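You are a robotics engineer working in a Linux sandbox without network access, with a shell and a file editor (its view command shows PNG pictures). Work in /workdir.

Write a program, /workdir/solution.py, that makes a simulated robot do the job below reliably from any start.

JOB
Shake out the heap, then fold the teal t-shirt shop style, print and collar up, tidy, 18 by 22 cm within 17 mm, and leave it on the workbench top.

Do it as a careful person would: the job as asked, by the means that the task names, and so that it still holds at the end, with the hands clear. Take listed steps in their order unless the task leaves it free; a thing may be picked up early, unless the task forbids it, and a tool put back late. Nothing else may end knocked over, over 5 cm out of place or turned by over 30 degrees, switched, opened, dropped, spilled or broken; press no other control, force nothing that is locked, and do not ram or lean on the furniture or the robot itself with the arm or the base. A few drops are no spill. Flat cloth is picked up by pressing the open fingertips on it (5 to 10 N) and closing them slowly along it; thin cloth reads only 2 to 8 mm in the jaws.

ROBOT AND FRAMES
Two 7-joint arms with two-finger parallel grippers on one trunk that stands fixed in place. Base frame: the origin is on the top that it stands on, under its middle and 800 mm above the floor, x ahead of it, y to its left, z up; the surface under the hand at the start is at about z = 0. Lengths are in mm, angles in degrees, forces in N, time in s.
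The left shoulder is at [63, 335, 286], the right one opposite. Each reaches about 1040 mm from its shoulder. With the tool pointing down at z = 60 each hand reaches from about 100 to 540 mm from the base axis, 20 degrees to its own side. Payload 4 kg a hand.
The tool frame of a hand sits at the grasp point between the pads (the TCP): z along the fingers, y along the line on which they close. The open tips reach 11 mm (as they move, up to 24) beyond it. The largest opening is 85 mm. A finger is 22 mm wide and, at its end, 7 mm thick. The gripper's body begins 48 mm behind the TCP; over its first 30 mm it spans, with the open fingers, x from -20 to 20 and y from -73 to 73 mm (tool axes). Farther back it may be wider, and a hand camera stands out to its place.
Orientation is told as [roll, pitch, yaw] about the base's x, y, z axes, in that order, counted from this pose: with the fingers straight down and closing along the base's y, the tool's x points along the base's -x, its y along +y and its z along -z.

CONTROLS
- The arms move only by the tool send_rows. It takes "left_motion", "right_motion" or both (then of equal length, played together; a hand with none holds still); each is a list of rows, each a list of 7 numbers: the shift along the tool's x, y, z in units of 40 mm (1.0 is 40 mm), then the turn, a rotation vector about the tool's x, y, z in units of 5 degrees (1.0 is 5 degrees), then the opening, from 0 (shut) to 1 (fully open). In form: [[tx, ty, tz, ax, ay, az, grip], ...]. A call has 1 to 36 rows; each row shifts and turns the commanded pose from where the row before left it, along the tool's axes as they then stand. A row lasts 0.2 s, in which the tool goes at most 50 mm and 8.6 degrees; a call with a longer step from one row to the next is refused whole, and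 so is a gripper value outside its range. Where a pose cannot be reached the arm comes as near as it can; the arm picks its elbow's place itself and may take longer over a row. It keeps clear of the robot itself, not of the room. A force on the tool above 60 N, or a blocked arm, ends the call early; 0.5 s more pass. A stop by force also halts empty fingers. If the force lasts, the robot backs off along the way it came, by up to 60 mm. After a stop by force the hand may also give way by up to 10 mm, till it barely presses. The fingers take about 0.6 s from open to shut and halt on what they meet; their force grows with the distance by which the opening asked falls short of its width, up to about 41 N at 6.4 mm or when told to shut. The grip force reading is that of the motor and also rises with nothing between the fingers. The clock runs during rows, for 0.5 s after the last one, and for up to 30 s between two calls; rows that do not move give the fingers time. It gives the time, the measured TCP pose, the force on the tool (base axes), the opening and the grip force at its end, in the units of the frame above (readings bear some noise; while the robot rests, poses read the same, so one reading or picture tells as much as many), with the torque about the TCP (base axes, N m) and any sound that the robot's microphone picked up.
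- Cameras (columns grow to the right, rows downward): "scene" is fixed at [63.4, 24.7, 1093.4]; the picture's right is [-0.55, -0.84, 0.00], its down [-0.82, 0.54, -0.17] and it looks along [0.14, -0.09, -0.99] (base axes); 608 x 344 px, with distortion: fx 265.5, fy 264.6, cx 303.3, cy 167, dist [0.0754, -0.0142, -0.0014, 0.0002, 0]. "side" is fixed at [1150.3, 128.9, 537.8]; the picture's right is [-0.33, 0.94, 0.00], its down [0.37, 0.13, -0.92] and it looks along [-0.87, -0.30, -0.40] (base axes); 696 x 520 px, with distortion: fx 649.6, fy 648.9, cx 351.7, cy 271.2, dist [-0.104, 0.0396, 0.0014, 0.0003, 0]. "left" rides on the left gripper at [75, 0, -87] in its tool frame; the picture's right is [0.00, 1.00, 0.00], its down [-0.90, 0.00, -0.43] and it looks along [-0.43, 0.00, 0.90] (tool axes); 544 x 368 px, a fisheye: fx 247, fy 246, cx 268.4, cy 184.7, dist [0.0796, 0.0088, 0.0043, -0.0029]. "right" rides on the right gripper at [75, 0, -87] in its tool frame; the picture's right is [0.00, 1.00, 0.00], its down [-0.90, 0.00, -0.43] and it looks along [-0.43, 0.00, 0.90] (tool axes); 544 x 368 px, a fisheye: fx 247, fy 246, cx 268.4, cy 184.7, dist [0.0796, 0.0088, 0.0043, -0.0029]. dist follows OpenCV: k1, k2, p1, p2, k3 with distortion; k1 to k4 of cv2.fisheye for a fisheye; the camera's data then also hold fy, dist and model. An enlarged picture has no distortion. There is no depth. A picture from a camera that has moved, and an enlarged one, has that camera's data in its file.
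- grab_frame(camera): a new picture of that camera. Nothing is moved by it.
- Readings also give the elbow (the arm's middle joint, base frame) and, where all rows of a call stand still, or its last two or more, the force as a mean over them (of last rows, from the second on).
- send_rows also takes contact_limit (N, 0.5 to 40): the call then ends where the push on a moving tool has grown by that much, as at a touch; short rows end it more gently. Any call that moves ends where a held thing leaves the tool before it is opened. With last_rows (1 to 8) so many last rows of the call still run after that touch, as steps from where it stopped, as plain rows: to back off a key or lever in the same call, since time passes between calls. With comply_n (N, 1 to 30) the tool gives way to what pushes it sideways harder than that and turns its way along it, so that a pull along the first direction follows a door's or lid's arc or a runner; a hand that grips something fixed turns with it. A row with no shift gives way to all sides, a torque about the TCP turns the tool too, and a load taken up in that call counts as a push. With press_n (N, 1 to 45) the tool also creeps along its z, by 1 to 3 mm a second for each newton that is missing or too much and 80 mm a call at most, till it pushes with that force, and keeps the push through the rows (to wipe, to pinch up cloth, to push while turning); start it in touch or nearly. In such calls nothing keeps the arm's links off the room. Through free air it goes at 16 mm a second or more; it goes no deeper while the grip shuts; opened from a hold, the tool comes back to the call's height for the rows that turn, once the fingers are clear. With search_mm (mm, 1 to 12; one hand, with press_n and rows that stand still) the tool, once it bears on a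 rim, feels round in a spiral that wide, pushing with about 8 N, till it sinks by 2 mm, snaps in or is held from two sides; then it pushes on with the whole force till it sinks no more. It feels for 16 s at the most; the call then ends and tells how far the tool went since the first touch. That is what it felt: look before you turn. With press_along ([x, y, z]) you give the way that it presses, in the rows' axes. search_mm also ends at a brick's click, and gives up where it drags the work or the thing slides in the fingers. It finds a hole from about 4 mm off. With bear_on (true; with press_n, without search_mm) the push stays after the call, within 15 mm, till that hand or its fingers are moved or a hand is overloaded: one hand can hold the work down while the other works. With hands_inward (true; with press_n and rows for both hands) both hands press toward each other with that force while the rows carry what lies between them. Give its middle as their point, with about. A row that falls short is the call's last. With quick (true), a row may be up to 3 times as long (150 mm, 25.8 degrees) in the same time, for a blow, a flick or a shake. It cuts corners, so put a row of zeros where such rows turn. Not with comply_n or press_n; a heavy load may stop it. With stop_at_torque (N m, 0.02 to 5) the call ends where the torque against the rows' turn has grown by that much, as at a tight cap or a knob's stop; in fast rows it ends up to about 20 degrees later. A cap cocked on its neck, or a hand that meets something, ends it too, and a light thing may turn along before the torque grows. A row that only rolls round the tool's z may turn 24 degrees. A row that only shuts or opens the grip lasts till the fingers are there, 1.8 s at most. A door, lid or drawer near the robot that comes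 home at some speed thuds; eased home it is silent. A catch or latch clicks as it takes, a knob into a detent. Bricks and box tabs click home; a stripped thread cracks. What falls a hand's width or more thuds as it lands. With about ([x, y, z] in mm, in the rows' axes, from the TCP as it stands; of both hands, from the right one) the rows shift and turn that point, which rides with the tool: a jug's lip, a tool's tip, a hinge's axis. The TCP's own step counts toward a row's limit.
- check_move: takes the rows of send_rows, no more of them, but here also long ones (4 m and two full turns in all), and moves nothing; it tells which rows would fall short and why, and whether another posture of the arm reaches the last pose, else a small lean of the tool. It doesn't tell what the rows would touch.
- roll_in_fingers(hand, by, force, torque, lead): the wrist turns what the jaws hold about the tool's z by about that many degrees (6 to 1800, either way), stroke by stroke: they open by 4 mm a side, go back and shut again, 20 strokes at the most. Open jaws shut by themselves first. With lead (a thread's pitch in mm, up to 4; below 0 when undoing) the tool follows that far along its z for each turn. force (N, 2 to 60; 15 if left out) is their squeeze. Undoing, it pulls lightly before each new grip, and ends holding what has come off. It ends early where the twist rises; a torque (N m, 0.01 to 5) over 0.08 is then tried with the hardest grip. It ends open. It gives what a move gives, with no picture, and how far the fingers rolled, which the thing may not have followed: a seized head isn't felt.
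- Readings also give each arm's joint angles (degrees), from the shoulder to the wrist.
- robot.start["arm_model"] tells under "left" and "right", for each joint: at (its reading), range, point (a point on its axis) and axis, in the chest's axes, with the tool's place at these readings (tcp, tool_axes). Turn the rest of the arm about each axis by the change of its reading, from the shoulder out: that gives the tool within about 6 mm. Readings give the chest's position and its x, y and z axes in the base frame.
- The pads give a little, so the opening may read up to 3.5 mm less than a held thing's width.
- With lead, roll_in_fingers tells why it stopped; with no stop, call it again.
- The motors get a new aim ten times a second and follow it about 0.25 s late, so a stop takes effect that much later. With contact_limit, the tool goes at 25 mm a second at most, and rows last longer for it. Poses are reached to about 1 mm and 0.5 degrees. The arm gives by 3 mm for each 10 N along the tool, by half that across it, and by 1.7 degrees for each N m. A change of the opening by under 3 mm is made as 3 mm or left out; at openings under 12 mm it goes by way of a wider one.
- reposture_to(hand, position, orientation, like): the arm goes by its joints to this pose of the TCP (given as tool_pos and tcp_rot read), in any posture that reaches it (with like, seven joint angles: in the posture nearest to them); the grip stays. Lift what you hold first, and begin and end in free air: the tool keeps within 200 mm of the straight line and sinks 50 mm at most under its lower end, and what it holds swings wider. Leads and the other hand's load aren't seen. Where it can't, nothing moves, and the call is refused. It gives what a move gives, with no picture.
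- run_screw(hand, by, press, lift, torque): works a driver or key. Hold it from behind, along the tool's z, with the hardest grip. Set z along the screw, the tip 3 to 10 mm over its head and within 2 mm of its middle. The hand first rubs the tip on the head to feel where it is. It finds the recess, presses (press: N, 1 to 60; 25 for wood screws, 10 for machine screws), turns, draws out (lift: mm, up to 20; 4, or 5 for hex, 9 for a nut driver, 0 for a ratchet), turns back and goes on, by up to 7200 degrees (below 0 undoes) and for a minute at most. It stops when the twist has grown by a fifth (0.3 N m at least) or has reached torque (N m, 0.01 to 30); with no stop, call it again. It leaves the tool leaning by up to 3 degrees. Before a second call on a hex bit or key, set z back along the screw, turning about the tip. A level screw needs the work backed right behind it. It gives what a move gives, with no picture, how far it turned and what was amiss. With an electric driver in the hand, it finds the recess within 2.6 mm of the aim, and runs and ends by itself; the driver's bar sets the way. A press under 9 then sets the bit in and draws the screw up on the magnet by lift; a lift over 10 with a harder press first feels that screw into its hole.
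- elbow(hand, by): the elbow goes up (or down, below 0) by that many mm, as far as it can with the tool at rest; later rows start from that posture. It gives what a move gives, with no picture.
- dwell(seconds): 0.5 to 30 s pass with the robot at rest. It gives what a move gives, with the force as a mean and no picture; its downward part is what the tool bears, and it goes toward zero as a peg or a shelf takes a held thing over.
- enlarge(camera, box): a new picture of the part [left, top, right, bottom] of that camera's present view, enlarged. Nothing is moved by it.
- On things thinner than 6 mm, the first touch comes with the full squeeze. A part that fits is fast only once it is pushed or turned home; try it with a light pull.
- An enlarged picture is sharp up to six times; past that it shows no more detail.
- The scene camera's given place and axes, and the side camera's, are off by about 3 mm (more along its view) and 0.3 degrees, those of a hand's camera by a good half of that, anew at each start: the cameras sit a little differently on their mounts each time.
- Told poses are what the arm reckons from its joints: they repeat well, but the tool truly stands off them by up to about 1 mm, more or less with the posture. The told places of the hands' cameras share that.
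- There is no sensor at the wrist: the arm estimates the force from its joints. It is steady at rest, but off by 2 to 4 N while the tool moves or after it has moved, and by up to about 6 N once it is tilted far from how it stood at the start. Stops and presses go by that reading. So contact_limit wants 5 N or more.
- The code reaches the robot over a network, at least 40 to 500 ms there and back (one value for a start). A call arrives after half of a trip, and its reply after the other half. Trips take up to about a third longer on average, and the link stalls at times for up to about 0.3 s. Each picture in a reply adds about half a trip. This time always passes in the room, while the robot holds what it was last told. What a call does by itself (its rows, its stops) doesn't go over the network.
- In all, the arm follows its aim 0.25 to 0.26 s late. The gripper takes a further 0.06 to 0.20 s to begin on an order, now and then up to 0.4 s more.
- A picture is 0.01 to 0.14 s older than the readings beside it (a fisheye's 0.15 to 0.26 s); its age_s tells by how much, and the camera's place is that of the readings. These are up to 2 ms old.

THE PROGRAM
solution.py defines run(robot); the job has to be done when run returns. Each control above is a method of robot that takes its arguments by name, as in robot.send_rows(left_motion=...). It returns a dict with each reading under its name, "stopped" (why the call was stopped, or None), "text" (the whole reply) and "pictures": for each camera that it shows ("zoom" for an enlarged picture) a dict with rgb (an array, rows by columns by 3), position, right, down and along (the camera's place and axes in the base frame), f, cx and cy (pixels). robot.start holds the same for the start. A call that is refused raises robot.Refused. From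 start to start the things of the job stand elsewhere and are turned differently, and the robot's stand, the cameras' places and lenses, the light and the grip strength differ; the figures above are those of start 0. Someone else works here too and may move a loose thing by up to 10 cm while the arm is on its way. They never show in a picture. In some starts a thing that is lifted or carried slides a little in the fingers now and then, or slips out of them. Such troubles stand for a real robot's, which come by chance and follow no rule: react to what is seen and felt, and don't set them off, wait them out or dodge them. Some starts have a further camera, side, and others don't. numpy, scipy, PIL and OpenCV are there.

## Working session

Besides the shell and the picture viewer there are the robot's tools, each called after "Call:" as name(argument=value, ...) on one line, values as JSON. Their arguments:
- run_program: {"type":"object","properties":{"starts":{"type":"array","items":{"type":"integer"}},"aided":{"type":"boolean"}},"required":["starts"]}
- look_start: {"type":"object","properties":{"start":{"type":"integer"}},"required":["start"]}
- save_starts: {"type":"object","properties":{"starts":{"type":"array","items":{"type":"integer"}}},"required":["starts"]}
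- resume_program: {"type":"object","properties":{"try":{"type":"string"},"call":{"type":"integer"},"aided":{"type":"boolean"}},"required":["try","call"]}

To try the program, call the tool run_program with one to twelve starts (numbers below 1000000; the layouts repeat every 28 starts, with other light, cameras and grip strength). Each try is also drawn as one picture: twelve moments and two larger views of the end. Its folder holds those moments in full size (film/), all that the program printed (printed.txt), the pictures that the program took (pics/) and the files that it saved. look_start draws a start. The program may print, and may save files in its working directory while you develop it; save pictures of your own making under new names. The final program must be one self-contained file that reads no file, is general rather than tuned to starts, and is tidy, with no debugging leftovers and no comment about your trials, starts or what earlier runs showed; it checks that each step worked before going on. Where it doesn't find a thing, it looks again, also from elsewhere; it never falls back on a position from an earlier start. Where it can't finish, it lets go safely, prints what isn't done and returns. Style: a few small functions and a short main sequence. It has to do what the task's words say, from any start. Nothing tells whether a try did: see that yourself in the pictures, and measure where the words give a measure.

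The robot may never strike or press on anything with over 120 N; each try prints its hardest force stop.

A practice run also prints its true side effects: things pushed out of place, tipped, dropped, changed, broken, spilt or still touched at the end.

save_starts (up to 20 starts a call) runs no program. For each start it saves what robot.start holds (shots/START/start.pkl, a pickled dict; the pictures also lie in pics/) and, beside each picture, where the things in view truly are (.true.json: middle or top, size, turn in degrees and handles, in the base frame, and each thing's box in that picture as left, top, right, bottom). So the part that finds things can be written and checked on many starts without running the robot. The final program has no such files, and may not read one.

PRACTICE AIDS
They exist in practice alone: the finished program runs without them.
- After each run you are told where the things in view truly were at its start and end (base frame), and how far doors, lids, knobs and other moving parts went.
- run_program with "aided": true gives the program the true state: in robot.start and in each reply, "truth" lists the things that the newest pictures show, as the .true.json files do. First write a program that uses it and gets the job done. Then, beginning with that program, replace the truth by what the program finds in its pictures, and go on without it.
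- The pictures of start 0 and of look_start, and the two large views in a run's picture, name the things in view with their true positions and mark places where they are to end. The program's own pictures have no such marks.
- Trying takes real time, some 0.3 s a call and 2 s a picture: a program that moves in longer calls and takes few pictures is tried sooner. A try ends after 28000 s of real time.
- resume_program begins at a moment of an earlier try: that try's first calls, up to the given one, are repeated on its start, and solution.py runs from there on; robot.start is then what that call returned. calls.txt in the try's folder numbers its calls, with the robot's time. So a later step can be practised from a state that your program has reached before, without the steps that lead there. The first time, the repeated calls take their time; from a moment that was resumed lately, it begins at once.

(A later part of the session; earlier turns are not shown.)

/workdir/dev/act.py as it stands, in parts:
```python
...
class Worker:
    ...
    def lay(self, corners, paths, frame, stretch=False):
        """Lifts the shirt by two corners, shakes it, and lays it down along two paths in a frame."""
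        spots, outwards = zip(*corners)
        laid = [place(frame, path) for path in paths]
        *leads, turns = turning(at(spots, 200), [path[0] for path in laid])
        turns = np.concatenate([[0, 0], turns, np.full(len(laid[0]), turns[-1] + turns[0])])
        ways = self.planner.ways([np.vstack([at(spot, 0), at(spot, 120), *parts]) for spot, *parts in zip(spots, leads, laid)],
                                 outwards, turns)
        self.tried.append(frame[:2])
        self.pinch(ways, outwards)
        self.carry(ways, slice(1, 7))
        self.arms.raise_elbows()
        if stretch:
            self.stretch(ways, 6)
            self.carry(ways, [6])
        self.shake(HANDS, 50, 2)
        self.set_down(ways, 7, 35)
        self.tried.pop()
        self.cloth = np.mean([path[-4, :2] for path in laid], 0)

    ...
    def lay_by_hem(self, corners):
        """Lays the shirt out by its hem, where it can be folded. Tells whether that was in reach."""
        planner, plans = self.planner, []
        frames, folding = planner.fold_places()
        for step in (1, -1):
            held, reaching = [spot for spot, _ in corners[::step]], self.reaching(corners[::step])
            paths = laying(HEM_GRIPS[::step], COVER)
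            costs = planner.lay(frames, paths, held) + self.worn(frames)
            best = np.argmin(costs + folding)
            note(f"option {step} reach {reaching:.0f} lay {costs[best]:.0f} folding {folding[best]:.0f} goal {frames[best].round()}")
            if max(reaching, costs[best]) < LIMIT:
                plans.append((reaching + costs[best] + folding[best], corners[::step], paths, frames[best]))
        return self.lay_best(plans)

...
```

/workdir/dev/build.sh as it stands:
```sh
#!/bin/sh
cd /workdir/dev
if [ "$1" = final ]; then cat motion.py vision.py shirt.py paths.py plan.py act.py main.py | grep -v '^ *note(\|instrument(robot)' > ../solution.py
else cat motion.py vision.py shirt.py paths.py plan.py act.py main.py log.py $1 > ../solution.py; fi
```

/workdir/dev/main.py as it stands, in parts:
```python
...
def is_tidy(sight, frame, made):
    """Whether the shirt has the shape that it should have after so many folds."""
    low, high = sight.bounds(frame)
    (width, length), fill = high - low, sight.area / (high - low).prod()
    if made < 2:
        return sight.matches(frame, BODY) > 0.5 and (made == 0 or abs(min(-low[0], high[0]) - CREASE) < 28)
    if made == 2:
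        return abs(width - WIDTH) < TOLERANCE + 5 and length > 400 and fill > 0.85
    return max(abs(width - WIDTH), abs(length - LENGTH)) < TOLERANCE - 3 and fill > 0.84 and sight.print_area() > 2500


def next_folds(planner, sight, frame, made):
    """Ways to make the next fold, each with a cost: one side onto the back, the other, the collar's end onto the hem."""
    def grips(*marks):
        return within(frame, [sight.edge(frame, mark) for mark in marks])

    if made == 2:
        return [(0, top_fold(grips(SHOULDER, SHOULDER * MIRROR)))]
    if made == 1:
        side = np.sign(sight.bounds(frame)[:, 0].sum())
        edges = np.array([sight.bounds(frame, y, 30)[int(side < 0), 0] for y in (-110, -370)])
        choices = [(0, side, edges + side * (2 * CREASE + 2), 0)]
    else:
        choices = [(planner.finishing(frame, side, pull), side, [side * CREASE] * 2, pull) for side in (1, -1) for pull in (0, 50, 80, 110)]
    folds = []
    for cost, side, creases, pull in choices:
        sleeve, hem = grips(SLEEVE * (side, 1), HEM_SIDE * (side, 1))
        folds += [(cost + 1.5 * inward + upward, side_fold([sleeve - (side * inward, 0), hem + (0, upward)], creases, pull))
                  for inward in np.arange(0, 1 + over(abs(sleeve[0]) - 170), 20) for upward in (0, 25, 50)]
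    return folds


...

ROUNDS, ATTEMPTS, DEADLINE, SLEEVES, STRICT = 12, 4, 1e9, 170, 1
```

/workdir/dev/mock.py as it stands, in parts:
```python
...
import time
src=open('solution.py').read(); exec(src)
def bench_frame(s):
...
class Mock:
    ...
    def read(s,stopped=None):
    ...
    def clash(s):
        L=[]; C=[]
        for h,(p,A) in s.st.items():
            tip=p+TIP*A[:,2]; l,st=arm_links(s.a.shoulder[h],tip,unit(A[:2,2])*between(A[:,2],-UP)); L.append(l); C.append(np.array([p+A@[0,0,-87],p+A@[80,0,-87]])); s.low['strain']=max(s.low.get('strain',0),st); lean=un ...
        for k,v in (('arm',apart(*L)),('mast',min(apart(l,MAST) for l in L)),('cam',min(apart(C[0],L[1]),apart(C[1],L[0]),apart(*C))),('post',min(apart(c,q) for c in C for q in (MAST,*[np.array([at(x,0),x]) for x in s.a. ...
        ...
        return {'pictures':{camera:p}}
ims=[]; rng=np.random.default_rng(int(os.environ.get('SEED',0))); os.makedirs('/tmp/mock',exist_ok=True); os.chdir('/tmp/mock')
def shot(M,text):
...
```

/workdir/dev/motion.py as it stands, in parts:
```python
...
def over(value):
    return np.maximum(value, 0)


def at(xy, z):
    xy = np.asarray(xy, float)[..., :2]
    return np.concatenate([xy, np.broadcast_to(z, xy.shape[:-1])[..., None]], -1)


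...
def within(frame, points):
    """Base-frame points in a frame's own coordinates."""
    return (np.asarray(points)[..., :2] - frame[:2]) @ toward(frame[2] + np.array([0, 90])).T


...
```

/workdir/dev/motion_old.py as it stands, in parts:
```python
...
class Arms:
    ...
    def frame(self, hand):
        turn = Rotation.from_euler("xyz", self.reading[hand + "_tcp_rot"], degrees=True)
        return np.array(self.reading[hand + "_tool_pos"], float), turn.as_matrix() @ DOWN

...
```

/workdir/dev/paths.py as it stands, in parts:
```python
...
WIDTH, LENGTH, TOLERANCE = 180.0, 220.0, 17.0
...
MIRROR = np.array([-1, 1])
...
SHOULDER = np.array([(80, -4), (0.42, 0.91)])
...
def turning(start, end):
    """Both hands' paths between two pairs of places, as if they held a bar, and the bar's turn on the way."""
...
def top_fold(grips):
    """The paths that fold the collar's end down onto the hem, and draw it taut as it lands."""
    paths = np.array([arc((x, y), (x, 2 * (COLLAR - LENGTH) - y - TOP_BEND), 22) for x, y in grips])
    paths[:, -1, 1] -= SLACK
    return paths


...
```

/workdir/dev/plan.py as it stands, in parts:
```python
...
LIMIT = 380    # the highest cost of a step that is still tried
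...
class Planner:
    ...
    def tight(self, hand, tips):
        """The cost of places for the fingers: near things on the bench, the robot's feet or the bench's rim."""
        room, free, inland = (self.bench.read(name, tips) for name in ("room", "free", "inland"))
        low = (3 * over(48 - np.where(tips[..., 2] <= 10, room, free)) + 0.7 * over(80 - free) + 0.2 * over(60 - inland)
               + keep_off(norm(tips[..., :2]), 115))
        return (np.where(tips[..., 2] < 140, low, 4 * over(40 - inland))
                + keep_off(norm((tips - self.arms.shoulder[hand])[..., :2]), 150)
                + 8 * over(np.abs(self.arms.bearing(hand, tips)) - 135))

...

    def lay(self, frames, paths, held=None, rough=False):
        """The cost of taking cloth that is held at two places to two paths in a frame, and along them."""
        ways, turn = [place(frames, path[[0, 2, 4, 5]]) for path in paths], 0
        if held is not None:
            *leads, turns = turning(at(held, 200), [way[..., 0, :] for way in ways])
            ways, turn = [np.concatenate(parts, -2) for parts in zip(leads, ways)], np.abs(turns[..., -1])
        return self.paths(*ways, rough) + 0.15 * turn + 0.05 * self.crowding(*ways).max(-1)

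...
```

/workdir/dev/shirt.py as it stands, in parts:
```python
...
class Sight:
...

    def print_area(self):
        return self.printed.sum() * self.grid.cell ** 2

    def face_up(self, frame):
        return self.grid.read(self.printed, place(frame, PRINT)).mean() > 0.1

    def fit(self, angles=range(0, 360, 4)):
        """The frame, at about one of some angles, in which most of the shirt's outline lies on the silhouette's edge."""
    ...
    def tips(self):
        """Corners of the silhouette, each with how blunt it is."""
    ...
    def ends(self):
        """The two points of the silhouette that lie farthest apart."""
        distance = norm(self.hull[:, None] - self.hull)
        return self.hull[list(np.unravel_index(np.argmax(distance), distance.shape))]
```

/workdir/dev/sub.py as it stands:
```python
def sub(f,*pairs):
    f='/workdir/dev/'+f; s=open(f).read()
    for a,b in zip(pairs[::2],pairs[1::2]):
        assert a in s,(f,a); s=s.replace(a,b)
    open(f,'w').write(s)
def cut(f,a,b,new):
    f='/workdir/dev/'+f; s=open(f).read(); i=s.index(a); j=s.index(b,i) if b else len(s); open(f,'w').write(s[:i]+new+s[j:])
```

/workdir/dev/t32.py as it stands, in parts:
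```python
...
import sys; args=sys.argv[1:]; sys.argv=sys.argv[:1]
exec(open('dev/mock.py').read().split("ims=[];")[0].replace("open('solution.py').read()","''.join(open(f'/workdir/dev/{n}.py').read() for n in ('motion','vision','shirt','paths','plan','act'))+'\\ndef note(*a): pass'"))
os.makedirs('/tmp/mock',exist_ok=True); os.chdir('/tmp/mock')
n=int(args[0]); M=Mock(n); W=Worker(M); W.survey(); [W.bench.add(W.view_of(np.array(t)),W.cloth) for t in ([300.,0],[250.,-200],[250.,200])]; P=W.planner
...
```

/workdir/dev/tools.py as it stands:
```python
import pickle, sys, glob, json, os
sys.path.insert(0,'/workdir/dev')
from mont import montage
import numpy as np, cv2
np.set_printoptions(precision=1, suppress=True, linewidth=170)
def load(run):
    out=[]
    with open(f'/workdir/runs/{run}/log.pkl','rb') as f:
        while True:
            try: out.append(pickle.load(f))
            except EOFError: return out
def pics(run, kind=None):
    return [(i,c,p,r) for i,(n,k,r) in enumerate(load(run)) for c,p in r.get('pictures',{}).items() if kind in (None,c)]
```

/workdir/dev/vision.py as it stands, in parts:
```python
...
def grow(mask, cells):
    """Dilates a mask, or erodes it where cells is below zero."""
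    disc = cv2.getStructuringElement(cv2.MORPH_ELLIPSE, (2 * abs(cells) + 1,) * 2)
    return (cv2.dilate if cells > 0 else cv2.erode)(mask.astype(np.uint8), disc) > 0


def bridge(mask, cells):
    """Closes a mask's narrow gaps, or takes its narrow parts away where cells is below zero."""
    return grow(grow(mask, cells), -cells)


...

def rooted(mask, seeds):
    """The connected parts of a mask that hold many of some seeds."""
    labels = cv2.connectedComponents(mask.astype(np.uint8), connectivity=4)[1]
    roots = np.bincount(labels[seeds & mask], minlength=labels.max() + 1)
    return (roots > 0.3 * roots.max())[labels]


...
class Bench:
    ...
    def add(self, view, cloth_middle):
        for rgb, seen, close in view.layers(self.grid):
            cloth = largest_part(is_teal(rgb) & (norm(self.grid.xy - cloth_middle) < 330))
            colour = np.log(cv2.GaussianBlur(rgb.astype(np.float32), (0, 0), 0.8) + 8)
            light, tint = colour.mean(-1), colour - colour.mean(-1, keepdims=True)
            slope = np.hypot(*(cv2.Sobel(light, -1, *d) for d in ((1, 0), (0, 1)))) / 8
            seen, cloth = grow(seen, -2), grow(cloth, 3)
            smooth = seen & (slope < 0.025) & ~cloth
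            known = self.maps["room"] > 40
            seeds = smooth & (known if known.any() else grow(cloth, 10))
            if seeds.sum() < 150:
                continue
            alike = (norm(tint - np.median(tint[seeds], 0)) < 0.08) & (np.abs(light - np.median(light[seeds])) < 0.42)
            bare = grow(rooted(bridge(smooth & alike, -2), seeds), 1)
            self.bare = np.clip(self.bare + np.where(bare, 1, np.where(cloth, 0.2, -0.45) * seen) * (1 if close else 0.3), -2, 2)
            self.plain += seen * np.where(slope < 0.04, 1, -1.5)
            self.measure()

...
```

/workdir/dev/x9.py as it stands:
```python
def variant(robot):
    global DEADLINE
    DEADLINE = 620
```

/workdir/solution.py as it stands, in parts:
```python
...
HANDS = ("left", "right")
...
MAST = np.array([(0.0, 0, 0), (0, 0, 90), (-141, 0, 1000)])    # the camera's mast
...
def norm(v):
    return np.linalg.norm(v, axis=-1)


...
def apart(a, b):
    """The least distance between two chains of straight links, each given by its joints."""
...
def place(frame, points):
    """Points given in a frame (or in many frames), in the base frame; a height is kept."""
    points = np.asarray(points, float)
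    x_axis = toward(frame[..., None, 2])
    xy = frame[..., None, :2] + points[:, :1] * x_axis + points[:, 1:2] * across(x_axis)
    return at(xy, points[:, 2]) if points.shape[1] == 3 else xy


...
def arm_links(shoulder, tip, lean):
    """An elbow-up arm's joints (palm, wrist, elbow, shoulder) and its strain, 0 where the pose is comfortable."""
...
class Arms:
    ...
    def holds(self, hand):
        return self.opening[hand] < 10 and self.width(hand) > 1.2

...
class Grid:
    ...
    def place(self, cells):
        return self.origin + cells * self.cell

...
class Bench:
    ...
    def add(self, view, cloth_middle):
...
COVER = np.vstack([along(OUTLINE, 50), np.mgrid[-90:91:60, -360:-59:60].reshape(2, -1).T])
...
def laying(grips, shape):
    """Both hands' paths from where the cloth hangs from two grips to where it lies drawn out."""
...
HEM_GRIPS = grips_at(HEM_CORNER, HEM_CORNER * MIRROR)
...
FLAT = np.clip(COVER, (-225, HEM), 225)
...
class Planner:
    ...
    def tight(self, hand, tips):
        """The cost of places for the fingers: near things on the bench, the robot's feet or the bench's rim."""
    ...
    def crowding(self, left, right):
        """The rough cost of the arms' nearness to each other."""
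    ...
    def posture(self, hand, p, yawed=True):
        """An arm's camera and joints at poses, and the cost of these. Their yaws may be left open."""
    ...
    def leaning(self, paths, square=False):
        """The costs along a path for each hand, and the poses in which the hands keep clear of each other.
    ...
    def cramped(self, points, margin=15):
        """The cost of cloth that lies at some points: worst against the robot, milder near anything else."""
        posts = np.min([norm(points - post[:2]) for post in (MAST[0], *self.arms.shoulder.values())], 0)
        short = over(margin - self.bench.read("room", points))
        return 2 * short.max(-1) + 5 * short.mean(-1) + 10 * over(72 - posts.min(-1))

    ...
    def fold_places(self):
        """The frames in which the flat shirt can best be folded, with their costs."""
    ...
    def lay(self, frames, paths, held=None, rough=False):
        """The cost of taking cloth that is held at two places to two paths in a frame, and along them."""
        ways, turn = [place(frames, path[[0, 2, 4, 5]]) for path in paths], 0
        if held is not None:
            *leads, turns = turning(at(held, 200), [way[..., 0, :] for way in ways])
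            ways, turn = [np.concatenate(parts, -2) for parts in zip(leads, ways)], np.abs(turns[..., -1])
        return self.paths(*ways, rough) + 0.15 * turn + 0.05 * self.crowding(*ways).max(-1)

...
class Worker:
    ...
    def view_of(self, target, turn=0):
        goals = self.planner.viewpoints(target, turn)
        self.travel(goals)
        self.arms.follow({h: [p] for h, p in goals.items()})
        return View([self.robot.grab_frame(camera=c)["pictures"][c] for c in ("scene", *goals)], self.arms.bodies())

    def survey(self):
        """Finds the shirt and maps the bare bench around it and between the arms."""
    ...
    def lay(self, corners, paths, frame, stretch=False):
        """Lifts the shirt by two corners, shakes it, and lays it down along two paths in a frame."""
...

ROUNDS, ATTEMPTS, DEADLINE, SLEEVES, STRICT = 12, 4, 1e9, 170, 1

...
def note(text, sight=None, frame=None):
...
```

```bash
cd /workdir && cat > dev/t33.py <<'E'
# breakdown of hem-lay costs in the best frames
import sys; args=sys.argv[1:]; sys.argv=sys.argv[:1]
exec(open('dev/mock.py').read().split("ims=[];")[0].replace("open('solution.py').read()","''.join(open(f'/workdir/dev/{n}.py').read() for n in ('motion','vision','shirt','paths','plan','act'))+'\\ndef note(*a): pass'"))
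os.makedirs('/tmp/mock',exist_ok=True); os.chdir('/tmp/mock')
for n in map(int,args):
    M=Mock(n); W=Worker(M); W.survey(); [W.bench.add(W.view_of(np.array(t)),W.cloth) for t in ([300.,0],[250.,-200],[250.,200])]; P=W.planner
    F,C=P.fold_places(); la,lb=(P.lay(F,laying(HEM_GRIPS[::s],COVER)) for s in (-1,1)); print(n,W.arms.shoulder)
    for k,i in enumerate(np.argsort(C+np.minimum(la,lb))[:4]):
        f=F[i]; print(f.round(),f'C {C[i]:.0f} cr {P.cramped(place(f,FLAT)):.0f} lay {la[i]:.0f} {lb[i]:.0f}')
        if k: continue
        paths=[place(f,p[[0,2,4,5]]) for p in laying(HEM_GRIPS[::-1 if la[i]<lb[i] else 1],COVER)]
        cost,poses=P.leaning(paths); L=[P.posture(h,p,False) for h,p in zip(HANDS,poses)]
        print(' along',cost.round(),'clash',clash(L[0][0],L[1][0]).round(),'crowd',P.crowding(*paths).round())
        for h,p,(l,k) in zip(HANDS,poses,L):
            ll,st=arm_links(W.arms.shoulder[h],p[:,:3],p[:,4:6])
            print('  ',h,'tips',p[:,:3].round().tolist(),'lean',norm(p[:,4:6]).round(),'cost',k.round(),'strain',st.round(),'tight',P.tight(h,p[:,:3]).round(),'mast',apart(ll,MAST).round())
E
python3 dev/t33.py 6 9
```

```text
6 {'left': array([ 60. , 330. , 285.7]), 'right': array([  60. , -330. ,  285.7])}
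[ 296. -192. -165.] C 1105 cr 217 lay 2046 312
 along [ 17.   3. 242.  98.] clash [4. 0. 0. 2.] crowd [844. 237.   0.   0.]
   left tips [[179.0, -268.0, 438.0], [142.0, -128.0, 294.0], [91.0, 61.0, 98.0], [66.0, 156.0, 10.0]] lean [66. 15.  0. 15.] cost [13.  3. 98. 75.] strain [ 0.  0.  0. 10.] tight [ 0.  0. 86. 13.] mast [297. 198. 132. 130.]
   right tips [[435.0, -199.0, 438.0], [398.0, -60.0, 294.0], [347.0, 129.0, 98.0], [321.0, 224.0, 10.0]] lean [0. 0. 0. 0.] cost [  0.   0. 144.  22.] strain [0. 0. 0. 0.] tight [  0.   0. 144.  22.] mast [348. 336. 279. 242.]
[ 296. -168. -165.] C 1304 cr 292 lay 1705 239
[ 320. -168. -158.] C 1301 cr 231 lay 1455 351
[ 272. -192. -165.] C 1096 cr 199 lay 3055 645
9 {'left': array([ 60.1, 329.9, 285.9]), 'right': array([  60.1, -330.1,  285.9])}
[ 296. -216. -165.] C 1128 cr 293 lay 2495 488
 along [ 24.   3. 405.  48.] clash [11.  0.  0.  1.] crowd [951. 313.   0.   0.]
   left tips [[179.0, -292.0, 438.0], [142.0, -152.0, 294.0], [91.0, 37.0, 98.0], [66.0, 132.0, 10.0]] lean [66. 15.  0. 15.] cost [ 13.   3. 260.  39.] strain [0. 0. 0. 0.] tight [  0.   0. 244.  10.] mast [291. 196. 123. 114.]
   right tips [[435.0, -223.0, 438.0], [398.0, -84.0, 294.0], [347.0, 105.0, 98.0], [321.0, 200.0, 10.0]] lean [0. 0. 0. 0.] cost [  0.   0. 144.   8.] strain [0. 0. 0. 0.] tight [  0.   0. 144.   8.] mast [349. 339. 285. 248.]
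[ 248. -216. -172.] C 1255 cr 241 lay 4516 422
[ 296. -240. -165.] C 1107 cr 243 lay 2755 722
[ 248. -240. -172.] C 1168 cr 272 lay 5174 859
```

```bash
cd /workdir && python3 - <<'E'
import sys; sys.path.insert(0,'dev')
from sub import *
sub('plan.py','''        return (np.where(tips[..., 2] < 140, low, 4 * over(40 - inland))
''','''        share = np.clip((140 - tips[..., 2]) / 80, 0, 1)
        return (share * low + (1 - share) * 4 * over(40 - inland)
''')
sub('shirt.py','''    def print_area(self):
        return self.printed.sum() * self.grid.cell ** 2
''','''    def print_area(self):
        return self.printed.sum() * self.grid.cell ** 2

    def print_offset(self, frame):
        """How far to the side the print lies in a frame."""
        return abs(np.percentile(within(frame, self.grid.xy[self.printed])[:, 0], [3, 97]).mean())
''')
sub('main.py','''    return max(abs(width - WIDTH), abs(length - LENGTH)) < TOLERANCE - 3 and fill > 0.84 and sight.print_area() > 2500''',
'''    note(f"offset {sight.print_area() and sight.print_offset(frame):.0f}")
    return (max(abs(width - WIDTH), abs(length - LENGTH)) < TOLERANCE - 3 and fill > 0.84
            and sight.print_area() > 2500 and sight.print_offset(frame) < 22)''',
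'''        return [(0, top_fold(grips(SHOULDER, SHOULDER * MIRROR)))]''','''        return [(0, top_fold(grips(SHOULDER, SHOULDER * MIRROR) - (0, 4)))]''')
E
sh dev/build.sh x9.py && mkdir -p /tmp/mock && V=1 python3 dev/mock.py 6 9 2>&1 | cut -c1-170 | grep -v '^PLAN fold'
```

```text
  6 tip [] {'strain': 7, 'j7': 104, 'arm': 358, 'mast': 342, 'cam': 236, 'post': 262}
  lay [] {'strain': 0, 'j7': 131, 'arm': 190, 'mast': 212, 'cam': 190, 'post': 187}
  lay [] {'strain': 26, 'j7': 150, 'arm': 165, 'mast': 105, 'cam': 128, 'post': 113}
  side [] {'strain': 11, 'j7': 120, 'arm': 115, 'mast': 115, 'cam': 86, 'post': 79}
  side [] {'strain': 0, 'j7': 135, 'arm': 191, 'mast': 230, 'cam': 183, 'post': 186}
  top [] {'strain': 0, 'j7': 134, 'arm': 160, 'mast': 128, 'cam': 86, 'post': 135}
Folded to 177 by 221 mm. True

6: sim 187 cpu 61
NOTE #11 t=9.8 area 29024 share 0.19 print 0 folding -
NOTE #11 t=9.8 sleeve hand 2747 1330 best place [ 272. -192. -165.] 1109
PLAN strip (array([152., 816.]), array([ 344.,  312., -158.])) 0.5s
NOTE #28 t=39.6 area 45992 share 0.27 print 0 folding -
NOTE #28 t=39.6 chosen [ 80. 432. 128.] costs [131]
NOTE #47 t=71.2 area 111096 share 0.69 print 100 folding -
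NOTE #47 t=71.2 option 1 reach 56 lay 299 folding 1302 goal [ 320. -168. -158.]
NOTE #47 t=71.2 option -1 reach 1659 lay 1512 folding 1302 goal [ 320. -168. -158.]
NOTE #47 t=71.2 chosen [ 320. -168. -158.] costs [1656]
NOTE #74 t=112.5 area 144428 share 0.99 print 160 folding -
NOTE #74 t=112.5 fold cost 779 own 275 via [[[130, -397], [195, -397], [99, -397]], [[182, -116], [247, -116], [61, -116]]]
NOTE #74 t=112.5 fold cost 779 own 275 via [[[130, -397], [195, -397], [99, -397]], [[182, -116], [247, -116], [61, -116]]]
NOTE #91 t=138.9 rect [327. 434.] made 1 low [-247. -419.] high [80. 14.] fill 0.74 print 80 frame [ 271. -183.  204.]
NOTE #91 t=138.9 fold cost 104 own 70 via [[[-128, -398], [-128, -398], [-72, -398]], [[-201, -117], [-201, -117], [-12, -117]]]
NOTE #106 t=162.1 rect [178. 434.] made 2 low [ -89. -421.] high [89. 13.] fill 0.96 print 0 frame [ 280. -181.  204.]
NOTE #106 t=162.1 fold cost 91 own 91 via [[[-67, -37], [-67, -37], [-67, -410]], [[71, -29], [71, -29], [71, -418]]]
NOTE #121 t=186.9 rect [177. 221.] made 3 low [ -89. -208.] high [89. 13.] fill 0.98 print 11892 frame [195.  14. 204.]
NOTE #121 t=186.9 offset 11
NOTE #121 t=186.9 offset 11
NOTE #122 t=186.9 end

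  9 tip ['l strain 20 j7 -31 z 310'] {'strain': 21, 'j7': 163, 'arm': 219, 'mast': 251, 'cam': 204, 'post': 251}
  lay [] {'strain': 0, 'j7': 135, 'arm': 190, 'mast': 212, 'cam': 190, 'post': 187}
  9 tip [] {'strain': 5, 'j7': 117, 'arm': 297, 'mast': 305, 'cam': 264, 'post': 297}
  lay [] {'strain': 0, 'j7': 123, 'arm': 190, 'mast': 212, 'cam': 189, 'post': 186}
  9 tip [] {'strain': 5, 'j7': 117, 'arm': 297, 'mast': 305, 'cam': 264, 'post': 297}
  lay [] {'strain': 0, 'j7': 123, 'arm': 190, 'mast': 212, 'cam': 189, 'post': 186}
  9 tip [] {'strain': 5, 'j7': 117, 'arm': 297, 'mast': 305, 'cam': 264, 'post': 297}
  lay [] {'strain': 0, 'j7': 123, 'arm': 190, 'mast': 212, 'cam': 189, 'post': 186}
  9 tip [] {'strain': 5, 'j7': 117, 'arm': 297, 'mast': 305, 'cam': 264, 'post': 297}
  lay [] {'strain': 0, 'j7': 123, 'arm': 190, 'mast': 212, 'cam': 189, 'post': 186}
  9 tip [] {'strain': 5, 'j7': 117, 'arm': 297, 'mast': 305, 'cam': 264, 'post': 297}
  lay [] {'strain': 0, 'j7': 123, 'arm': 190, 'mast': 212, 'cam': 189, 'post': 186}
Not done: the shirt does not lie flat

9: sim 385 cpu 110
NOTE #12 t=9.8 area 28864 share 0.18 print 0 folding -
NOTE #12 t=9.8 sleeve hand 3374 1422 best place [ 296. -240. -165.] 1120
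PLAN strip (array([ 62., 798.]), array([ 344.,  312., -150.])) 0.6s
NOTE #29 t=39.6 area 46264 share 0.27 print 0 folding -
NOTE #29 t=39.6 chosen [ 80. 432. 128.] costs [130]
NOTE #48 t=71.2 area 110880 share 0.69 print 76 folding -
NOTE #48 t=71.2 option 1 reach 59 lay 489 folding 1114 goal [ 296. -240. -165.]
NOTE #48 t=71.2 option -1 reach 1646 lay 1161 folding 2330 goal [344. 120. -30.]
NOTE #48 t=71.2 sleeve hand 3373 1418 best place [ 296. -240. -165.] 1114
PLAN strip (array([170., 762.]), array([ 392.,  288., -158.])) 0.4s
NOTE #65 t=101.8 area 46152 share 0.27 print 0 folding -
NOTE #65 t=101.8 chosen [ 80. 432. 128.] costs [130]
NOTE #84 t=133.4 area 110880 share 0.69 print 76 folding -
NOTE #84 t=133.4 option 1 reach 59 lay 489 folding 1114 goal [ 296. -240. -165.]
NOTE #84 t=133.4 option -1 reach 1646 lay 1161 folding 2330 goal [344. 120. -30.]
NOTE #84 t=133.4 sleeve hand 3373 1418 best place [ 296. -240. -165.] 1114
PLAN strip (array([170., 762.]), array([ 392.,  288., -158.])) 0.4s
NOTE #101 t=164.0 area 46152 share 0.27 print 0 folding -
NOTE #101 t=164.0 chosen [ 80. 432. 128.] costs [130]
NOTE #120 t=195.6 area 110880 share 0.69 print 76 folding -
NOTE #120 t=195.6 option 1 reach 59 lay 489 folding 1114 goal [ 296. -240. -165.]
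NOTE #120 t=195.6 option -1 reach 1646 lay 1161 folding 2330 goal [344. 120. -30.]
NOTE #120 t=195.6 sleeve hand 3373 1418 best place [ 296. -240. -165.] 1114
PLAN strip (array([170., 762.]), array([ 392.,  288., -158.])) 0.4s
NOTE #137 t=226.2 area 46152 share 0.27 print 0 folding -
NOTE #137 t=226.2 chosen [ 80. 432. 128.] costs [131]
NOTE #156 t=257.8 area 110880 share 0.69 print 76 folding -
NOTE #156 t=257.8 option 1 reach 59 lay 489 folding 1114 goal [ 296. -240. -165.]
NOTE #156 t=257.8 option -1 reach 1646 lay 1161 folding 2330 goal [344. 120. -30.]
NOTE #156 t=257.8 sleeve hand 3373 1418 best place [ 296. -240. -165.] 1114
PLAN strip (array([170., 762.]), array([ 392.,  288., -158.])) 0.5s
NOTE #173 t=288.4 area 46152 share 0.27 print 0 folding -
NOTE #173 t=288.4 chosen [ 80. 432. 128.] costs [131]
NOTE #192 t=320.0 area 110880 share 0.69 print 76 folding -
NOTE #192 t=320.0 option 1 reach 59 lay 489 folding 1114 goal [ 296. -240. -165.]
NOTE #192 t=320.0 option -1 reach 1646 lay 1161 folding 2330 goal [344. 120. -30.]
NOTE #192 t=320.0 sleeve hand 3373 1418 best place [ 296. -240. -165.] 1114
PLAN strip (array([170., 762.]), array([ 392.,  288., -158.])) 0.5s
NOTE #209 t=350.6 area 46152 share 0.27 print 0 folding -
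NOTE #209 t=350.6 chosen [ 80. 432. 128.] costs [131]
```

View /workdir/v/a.png

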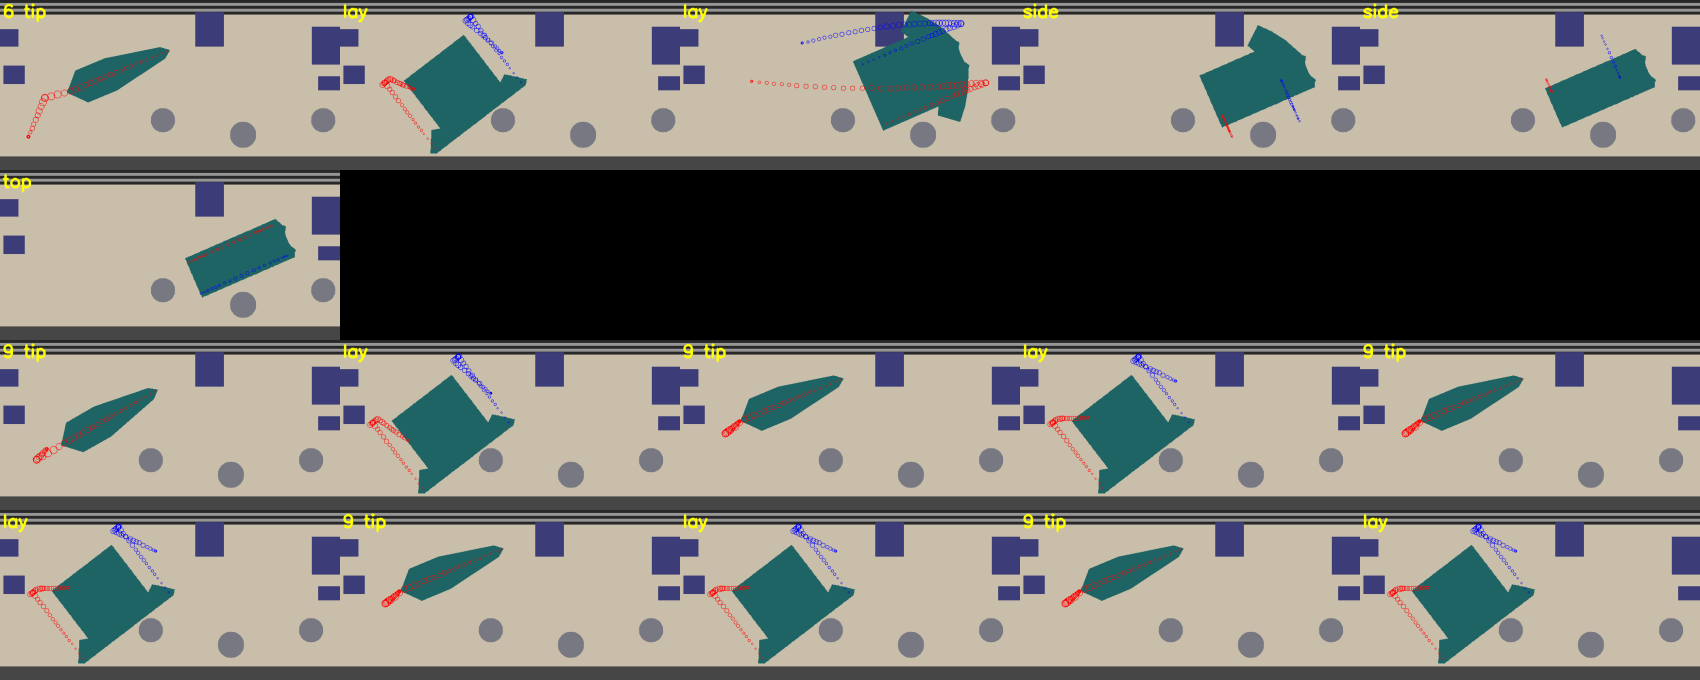

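```bash
cd /workdir && python3 - <<'E'
import sys; sys.path.insert(0,'dev')
from sub import *
sub('plan.py','''    def lay(self, frames, paths, held=None, rough=False):''','''    def leads(self, held, ends):
        """Both hands' paths from where they hold the cloth to two ends, and the turn on the way.

        They run high where the hanging cloth would brush a thing.
        """
        *paths, turns = turning(at(held, 200), ends)
        brushing = self.bench.read("free", np.linspace(*paths, 5)).min((0, -1)) < 0
        return *(np.where(brushing[..., None, None], at(p, ends[0][..., None, 2] + 80), p) for p in paths), turns

    def lay(self, frames, paths, held=None, rough=False):''',
'''turning(at(held, 200), [way[..., 0, :] for way in ways])''','''self.leads(held, [way[..., 0, :] for way in ways])''')
sub('act.py','''turning(at(spots, 200), [path[0] for path in laid])''','''self.planner.leads(spots, [path[0] for path in laid])''',
'''            best = np.argmin(costs + folding)''','''            best = np.argmin(costs + 6 * over(costs - LIMIT) + folding)''')
E
sh dev/build.sh x9.py && sed -i 's/^ROUNDS, ATTEMPTS/ROUNDS, ATTEMPTS/' dev/main.py && V=1 python3 dev/mock.py 6 9 2>&1 | cut -c1-170 | grep -v '^PLAN fold' | awk '!s[substr($0,18)]++' | head -60
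```

```text
  6 tip [] {'strain': 7, 'j7': 104, 'arm': 358, 'mast': 342, 'cam': 236, 'post': 262}
  lay [] {'strain': 0, 'j7': 131, 'arm': 190, 'mast': 212, 'cam': 190, 'post': 187}
  lay [] {'strain': 10, 'j7': 145, 'arm': 174, 'mast': 132, 'cam': 158, 'post': 124}
  lay [] {'strain': 3, 'j7': 119, 'arm': 130, 'mast': 119, 'cam': 142, 'post': 102}
  lay [] {'strain': 7, 'j7': 111, 'arm': 128, 'mast': 98, 'cam': 125, 'post': 73}
  lay [] {'strain': 10, 'j7': 137, 'arm': 123, 'mast': 119, 'cam': 137, 'post': 111}
  lay [] {'strain': 3, 'j7': 168, 'arm': 151, 'mast': 119, 'cam': 142, 'post': 111}
  lay [] {'strain': 10, 'j7': 156, 'arm': 134, 'mast': 119, 'cam': 129, 'post': 111}
  lay [] {'strain': 0, 'j7': 136, 'arm': 130, 'mast': 141, 'cam': 133, 'post': 133}
  lay [] {'strain': 0, 'j7': 154, 'arm': 170, 'mast': 112, 'cam': 118, 'post': 128}
  lay [] {'strain': 1, 'j7': 150, 'arm': 174, 'mast': 132, 'cam': 158, 'post': 121}
  lay [] {'strain': 1, 'j7': 119, 'arm': 129, 'mast': 127, 'cam': 142, 'post': 120}
Not done: the shirt does not lie flat

6: sim 411 cpu 159
NOTE #11 t=9.8 area 29024 share 0.19 print 0 folding -
NOTE #11 t=9.8 sleeve hand 2747 1330 best place [ 272. -192. -165.] 1109
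PLAN strip (array([152., 816.]), array([ 344.,  312., -158.])) 0.4s
NOTE #28 t=39.6 area 45992 share 0.27 print 0 folding -
NOTE #28 t=39.6 chosen [ 80. 432. 128.] costs [131]
NOTE #47 t=71.2 area 111096 share 0.69 print 100 folding -
NOTE #47 t=71.2 option 1 reach 56 lay 141 folding 1910 goal [296. 192. -15.]
NOTE #47 t=71.2 option -1 reach 1659 lay 984 folding 4459 goal [344.  96. -30.]
NOTE #47 t=71.2 chosen [296. 192. -15.] costs [2107]
NOTE #65 t=104.7 area 144060 share 1.00 print 100 folding -
NOTE #65 t=104.7 fold cost 1267 own 288 via [[[183, -115], [183, -115], [10, -115]], [[129, -372], [129, -372], [50, -372]]]
NOTE #65 t=104.7 option 1 reach 102 lay 214 folding 2879 goal [296. 144. -22.]
NOTE #65 t=104.7 option -1 reach 37 lay 788 folding 4460 goal [344.  96. -30.]
NOTE #65 t=104.7 chosen [296. 144. -22.] costs [3195]
NOTE #84 t=136.7 area 143964 share 0.99 print 128 folding -
NOTE #84 t=136.7 fold cost 1297 own 379 via [[[-183, -117], [-248, -117], [-60, -117]], [[-130, -397], [-195, -397], [-99, -397]]]
NOTE #84 t=136.7 option 1 reach 227 lay 213 folding 2612 goal [296. 144. -22.]
NOTE #84 t=136.7 option -1 reach 189 lay 762 folding 4434 goal [344.  96. -30.]
NOTE #84 t=136.7 chosen [296. 144. -22.] costs [3053]
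NOTE #103 t=170.3 area 144376 share 0.99 print 132 folding -
NOTE #103 t=170.3 fold cost 2599 own 180 via [[[182, -114], [182, -114], [11, -114]], [[131, -348], [131, -348], [48, -348]]]
NOTE #103 t=170.3 option 1 reach 253 lay 239 folding 3480 goal [296. 144. -22.]
NOTE #103 t=170.3 option -1 reach 187 lay 789 folding 5280 goal [344.  96. -30.]
NOTE #103 t=170.3 chosen [296. 144. -22.] costs [3971]
NOTE #122 t=204.1 area 143792 share 1.00 print 80 folding -
NOTE #122 t=204.1 fold cost 3717 own 457 via [[[-182, -116], [-182, -116], [-11, -116]], [[-130, -351], [-130, -351], [-49, -351]]]
NOTE #122 t=204.1 option 1 reach 294 lay 239 folding 3756 goal [296. 144. -22.]
NOTE #122 t=204.1 option -1 reach 226 lay 791 folding 6922 goal [344.  96. -30.]
NOTE #122 t=204.1 chosen [296. 144. -22.] costs [4289]
NOTE #141 t=237.7 area 143212 share 0.98 print 132 folding -
NOTE #141 t=237.7 fold cost 3657 own 642 via [[[-182, -116], [-182, -116], [-11, -116]], [[-130, -372], [-130, -372], [-49, -372]]]
NOTE #141 t=237.7 option 1 reach 230 lay 263 folding 4697 goal [296. 144. -22.]
NOTE #141 t=237.7 option -1 reach 170 lay 793 folding 8613 goal [344.  96. -30.]
NOTE #141 t=237.7 chosen [296. 144. -22.] costs [5190]
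NOTE #160 t=271.3 area 144076 share 0.99 print 112 folding -
NOTE #160 t=271.3 fold cost 3677 own 413 via [[[185, -112], [185, -112], [8, -112]], [[130, -345], [130, -345], [49, -345]]]
NOTE #160 t=271.3 option 1 reach 254 lay 325 folding 3655 goal [296. 168. -15.]
NOTE #160 t=271.3 option -1 reach 186 lay 1243 folding 5270 goal [320. 144. -22.]
NOTE #160 t=271.3 chosen [296. 168. -15.] costs [4234]
NOTE #179 t=305.3 area 143852 share 1.00 print 100 folding -
NOTE #179 t=305.3 fold cost 3192 own 542 via [[[183, -116], [183, -116], [10, -116]], [[129, -349], [129, -349], [50, -349]]]
NOTE #179 t=305.3 option 1 reach 381 lay 288 folding 3499 goal [272. 168. -15.]
NOTE #179 t=305.3 option -1 reach 302 lay 1242 folding 5214 goal [320. 144. -22.]
NOTE #179 t=305.3 chosen [ 80. 432. 128.] costs [513, 805]
NOTE #199 t=341.4 area 111096 share 0.69 print 100 folding -
```

View /workdir/v/a.png

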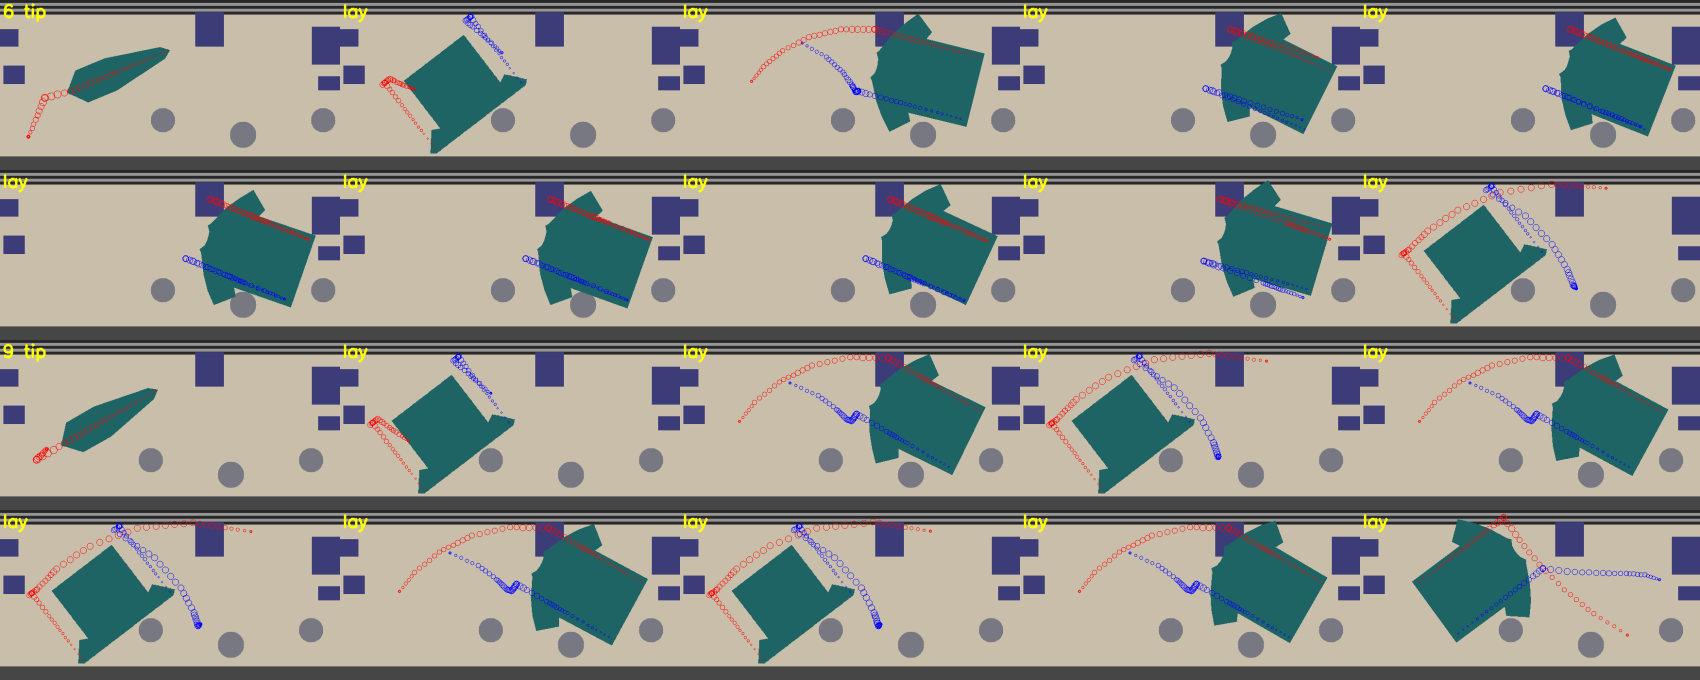

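```bash
cd /workdir && python3 - <<'E'
import sys; sys.path.insert(0,'dev')
from sub import *
sub('plan.py','''        brushing = self.bench.read("free", np.linspace(*paths, 5)).min((0, -1)) < 0
        return *(np.where(brushing[..., None, None], at(p, ends[0][..., None, 2] + 80), p) for p in paths), turns
''','''        brushing = self.bench.read("free", np.linspace(*paths, 5)).min(0) < 25
        return *(np.where(brushing[..., None], at(p, ends[0][..., None, 2] + 50), p) for p in paths), turns
''')
sub('vision.py','''def rooted(mask, seeds):
    """The connected parts of a mask that hold many of some seeds."""''','''def rooted(mask, seeds, share=0.3):
    """The connected parts of a mask that hold some seeds, at least a share of what the best part holds."""''',
'(roots > 0.3 * roots.max())','(roots > share * roots.max())',
'''            bare = grow(rooted(bridge(smooth & alike, -2), seeds), 1)
            self.bare = np.clip(self.bare + np.where(bare, 1, np.where(cloth, 0.2, -0.45) * seen) * (1 if close else 0.3), -2, 2)
''','''            bare = grow(rooted(bridge(smooth & alike, -2), seeds, 0.01 if known.any() else 0.3), 1)
            votes = np.select([bare, ~seen, cloth, grow(cloth, 5)], [1, 0, 0.2, -0.1], -0.45)
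            self.bare = np.clip(self.bare + votes * (1 if close else 0.3), -2, 2)
''')
E
sh dev/build.sh x9.py && sed -i 's/^ROUNDS, ATTEMPTS, DEADLINE, SLEEVES, STRICT = 12/ROUNDS, ATTEMPTS, DEADLINE, SLEEVES, STRICT = 5/' solution.py && V=1 python3 dev/mock.py 6 9 2>&1 | cut -c1-170 | grep -v '^PLAN fold' | awk '!s[substr($0,18)]++' | head -60
```

```text
  6 tip [] {'strain': 7, 'j7': 104, 'arm': 358, 'mast': 342, 'cam': 236, 'post': 262}
  lay [] {'strain': 0, 'j7': 131, 'arm': 190, 'mast': 212, 'cam': 190, 'post': 187}
  lay [] {'strain': 10, 'j7': 145, 'arm': 174, 'mast': 132, 'cam': 158, 'post': 124}
  lay [] {'strain': 4, 'j7': 119, 'arm': 172, 'mast': 124, 'cam': 124, 'post': 102}
  side ['l strain 17 j7 26 z -0', 'l strain 19 j7 20 z 18'] {'strain': 23, 'j7': 119, 'arm': 113, 'mast': 119, 'cam': 77, 'post': 88}
  side [] {'strain': 0, 'j7': 133, 'arm': 211, 'mast': 239, 'cam': 116, 'post': 190}
  top [] {'strain': 1, 'j7': 120, 'arm': 106, 'mast': 163, 'cam': 122, 'post': 94}
Folded to 185 by 221 mm. True

NOTE #11 t=9.8 area 29024 share 0.19 print 0 folding -
NOTE #11 t=9.8 sleeve hand 2747 1330 best place [ 272. -192. -165.] 1109
PLAN strip (array([152., 816.]), array([ 344.,  312., -158.])) 0.6s
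NOTE #28 t=39.6 area 45992 share 0.27 print 0 folding -
NOTE #28 t=39.6 chosen [ 80. 432. 128.] costs [131]
NOTE #47 t=71.2 area 111096 share 0.69 print 100 folding -
NOTE #47 t=71.2 option 1 reach 56 lay 141 folding 1910 goal [296. 192. -15.]
NOTE #47 t=71.2 option -1 reach 1659 lay 1512 folding 1302 goal [ 320. -168. -158.]
NOTE #47 t=71.2 chosen [296. 192. -15.] costs [2107]
NOTE #65 t=104.7 area 144060 share 1.00 print 100 folding -
NOTE #65 t=104.7 fold cost 1267 own 288 via [[[183, -115], [183, -115], [10, -115]], [[129, -372], [129, -372], [50, -372]]]
NOTE #65 t=104.7 option 1 reach 102 lay 124 folding 1837 goal [296. 192. -15.]
NOTE #65 t=104.7 option -1 reach 37 lay 788 folding 4460 goal [344.  96. -30.]
NOTE #65 t=104.7 chosen [296. 192. -15.] costs [2063]
NOTE #84 t=137.1 area 143972 share 0.99 print 124 folding -
NOTE #84 t=137.1 fold cost 911 own 181 via [[[-183, -116], [-248, -116], [-60, -116]], [[-130, -400], [-195, -400], [-99, -400]]]
NOTE #100 t=163.0 rect [334. 432.] made 1 low [ -86. -419.] high [248.  13.] fill 0.75 print 88 frame [270. 212. 341.]
NOTE #100 t=163.0 fold cost 170 own 140 via [[[202, -115], [202, -115], [0, -115]], [[130, -396], [130, -396], [56, -396]]]
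NOTE #114 t=185.7 rect [186. 431.] made 2 low [ -93. -418.] high [93. 13.] fill 0.96 print 0 frame [276. 209. 341.]
NOTE #114 t=185.7 fold cost 132 own 130 via [[[67, -33], [67, -33], [67, -414]], [[-73, -29], [-73, -29], [-73, -418]]]
NOTE #129 t=210.3 rect [185. 221.] made 3 low [ -93. -208.] high [93. 13.] fill 0.98 print 11892 frame [207.  10. 341.]
NOTE #129 t=210.3 offset 7
NOTE #130 t=210.3 end
  9 tip ['l strain 20 j7 -31 z 310'] {'strain': 21, 'j7': 117, 'arm': 219, 'mast': 251, 'cam': 204, 'post': 251}
  lay [] {'strain': 0, 'j7': 135, 'arm': 190, 'mast': 212, 'cam': 190, 'post': 187}
  lay ['l strain 28 j7 -2 z 391'] {'strain': 32, 'j7': 150, 'arm': 169, 'mast': 125, 'cam': 180, 'post': 121}
  lay [] {'strain': 2, 'j7': 130, 'arm': 149, 'mast': 103, 'cam': 115, 'post': 79}
  lay [] {'strain': 3, 'j7': 131, 'arm': 156, 'mast': 102, 'cam': 117, 'post': 76}
Not done: the shirt does not lie flat
NOTE #12 t=9.8 area 28864 share 0.18 print 0 folding -
NOTE #12 t=9.8 sleeve hand 3374 1422 best place [ 296. -240. -165.] 1120
PLAN strip (array([ 62., 798.]), array([ 344.,  312., -150.])) 0.6s
NOTE #29 t=39.6 area 46264 share 0.27 print 0 folding -
NOTE #29 t=39.6 chosen [ 80. 432. 128.] costs [130]
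NOTE #48 t=71.2 area 110880 share 0.69 print 76 folding -
NOTE #48 t=71.2 option 1 reach 59 lay 220 folding 2330 goal [344. 120. -30.]
NOTE #48 t=71.2 option -1 reach 1646 lay 474 folding 9139 goal [ 392.  312. -142.]
NOTE #48 t=71.2 chosen [344. 120. -30.] costs [2610]
NOTE #67 t=106.2 area 144312 share 1.00 print 100 folding -
NOTE #67 t=106.2 fold cost 1352 own 351 via [[[-204, -114], [-269, -114], [-39, -114]], [[-131, -379], [-196, -379], [-98, -379]]]
NOTE #67 t=106.2 option 1 reach 106 lay 197 folding 2330 goal [344. 120. -30.]
NOTE #67 t=106.2 option -1 reach 61 lay 485 folding 7377 goal [128.  48.  38.]
NOTE #67 t=106.2 chosen [344. 120. -30.] costs [2633]
NOTE #85 t=140.3 area 143492 share 0.99 print 128 folding -
NOTE #85 t=140.3 fold cost 1698 own 392 via [[[-182, -115], [-247, -115], [-61, -115]], [[-130, -377], [-195, -377], [-99, -377]]]
NOTE #85 t=140.3 option 1 reach 125 lay 198 folding 2318 goal [344. 120. -30.]
NOTE #85 t=140.3 option -1 reach 53 lay 489 folding 7678 goal [128.  48.  38.]
NOTE #85 t=140.3 chosen [344. 120. -30.] costs [2641]
```

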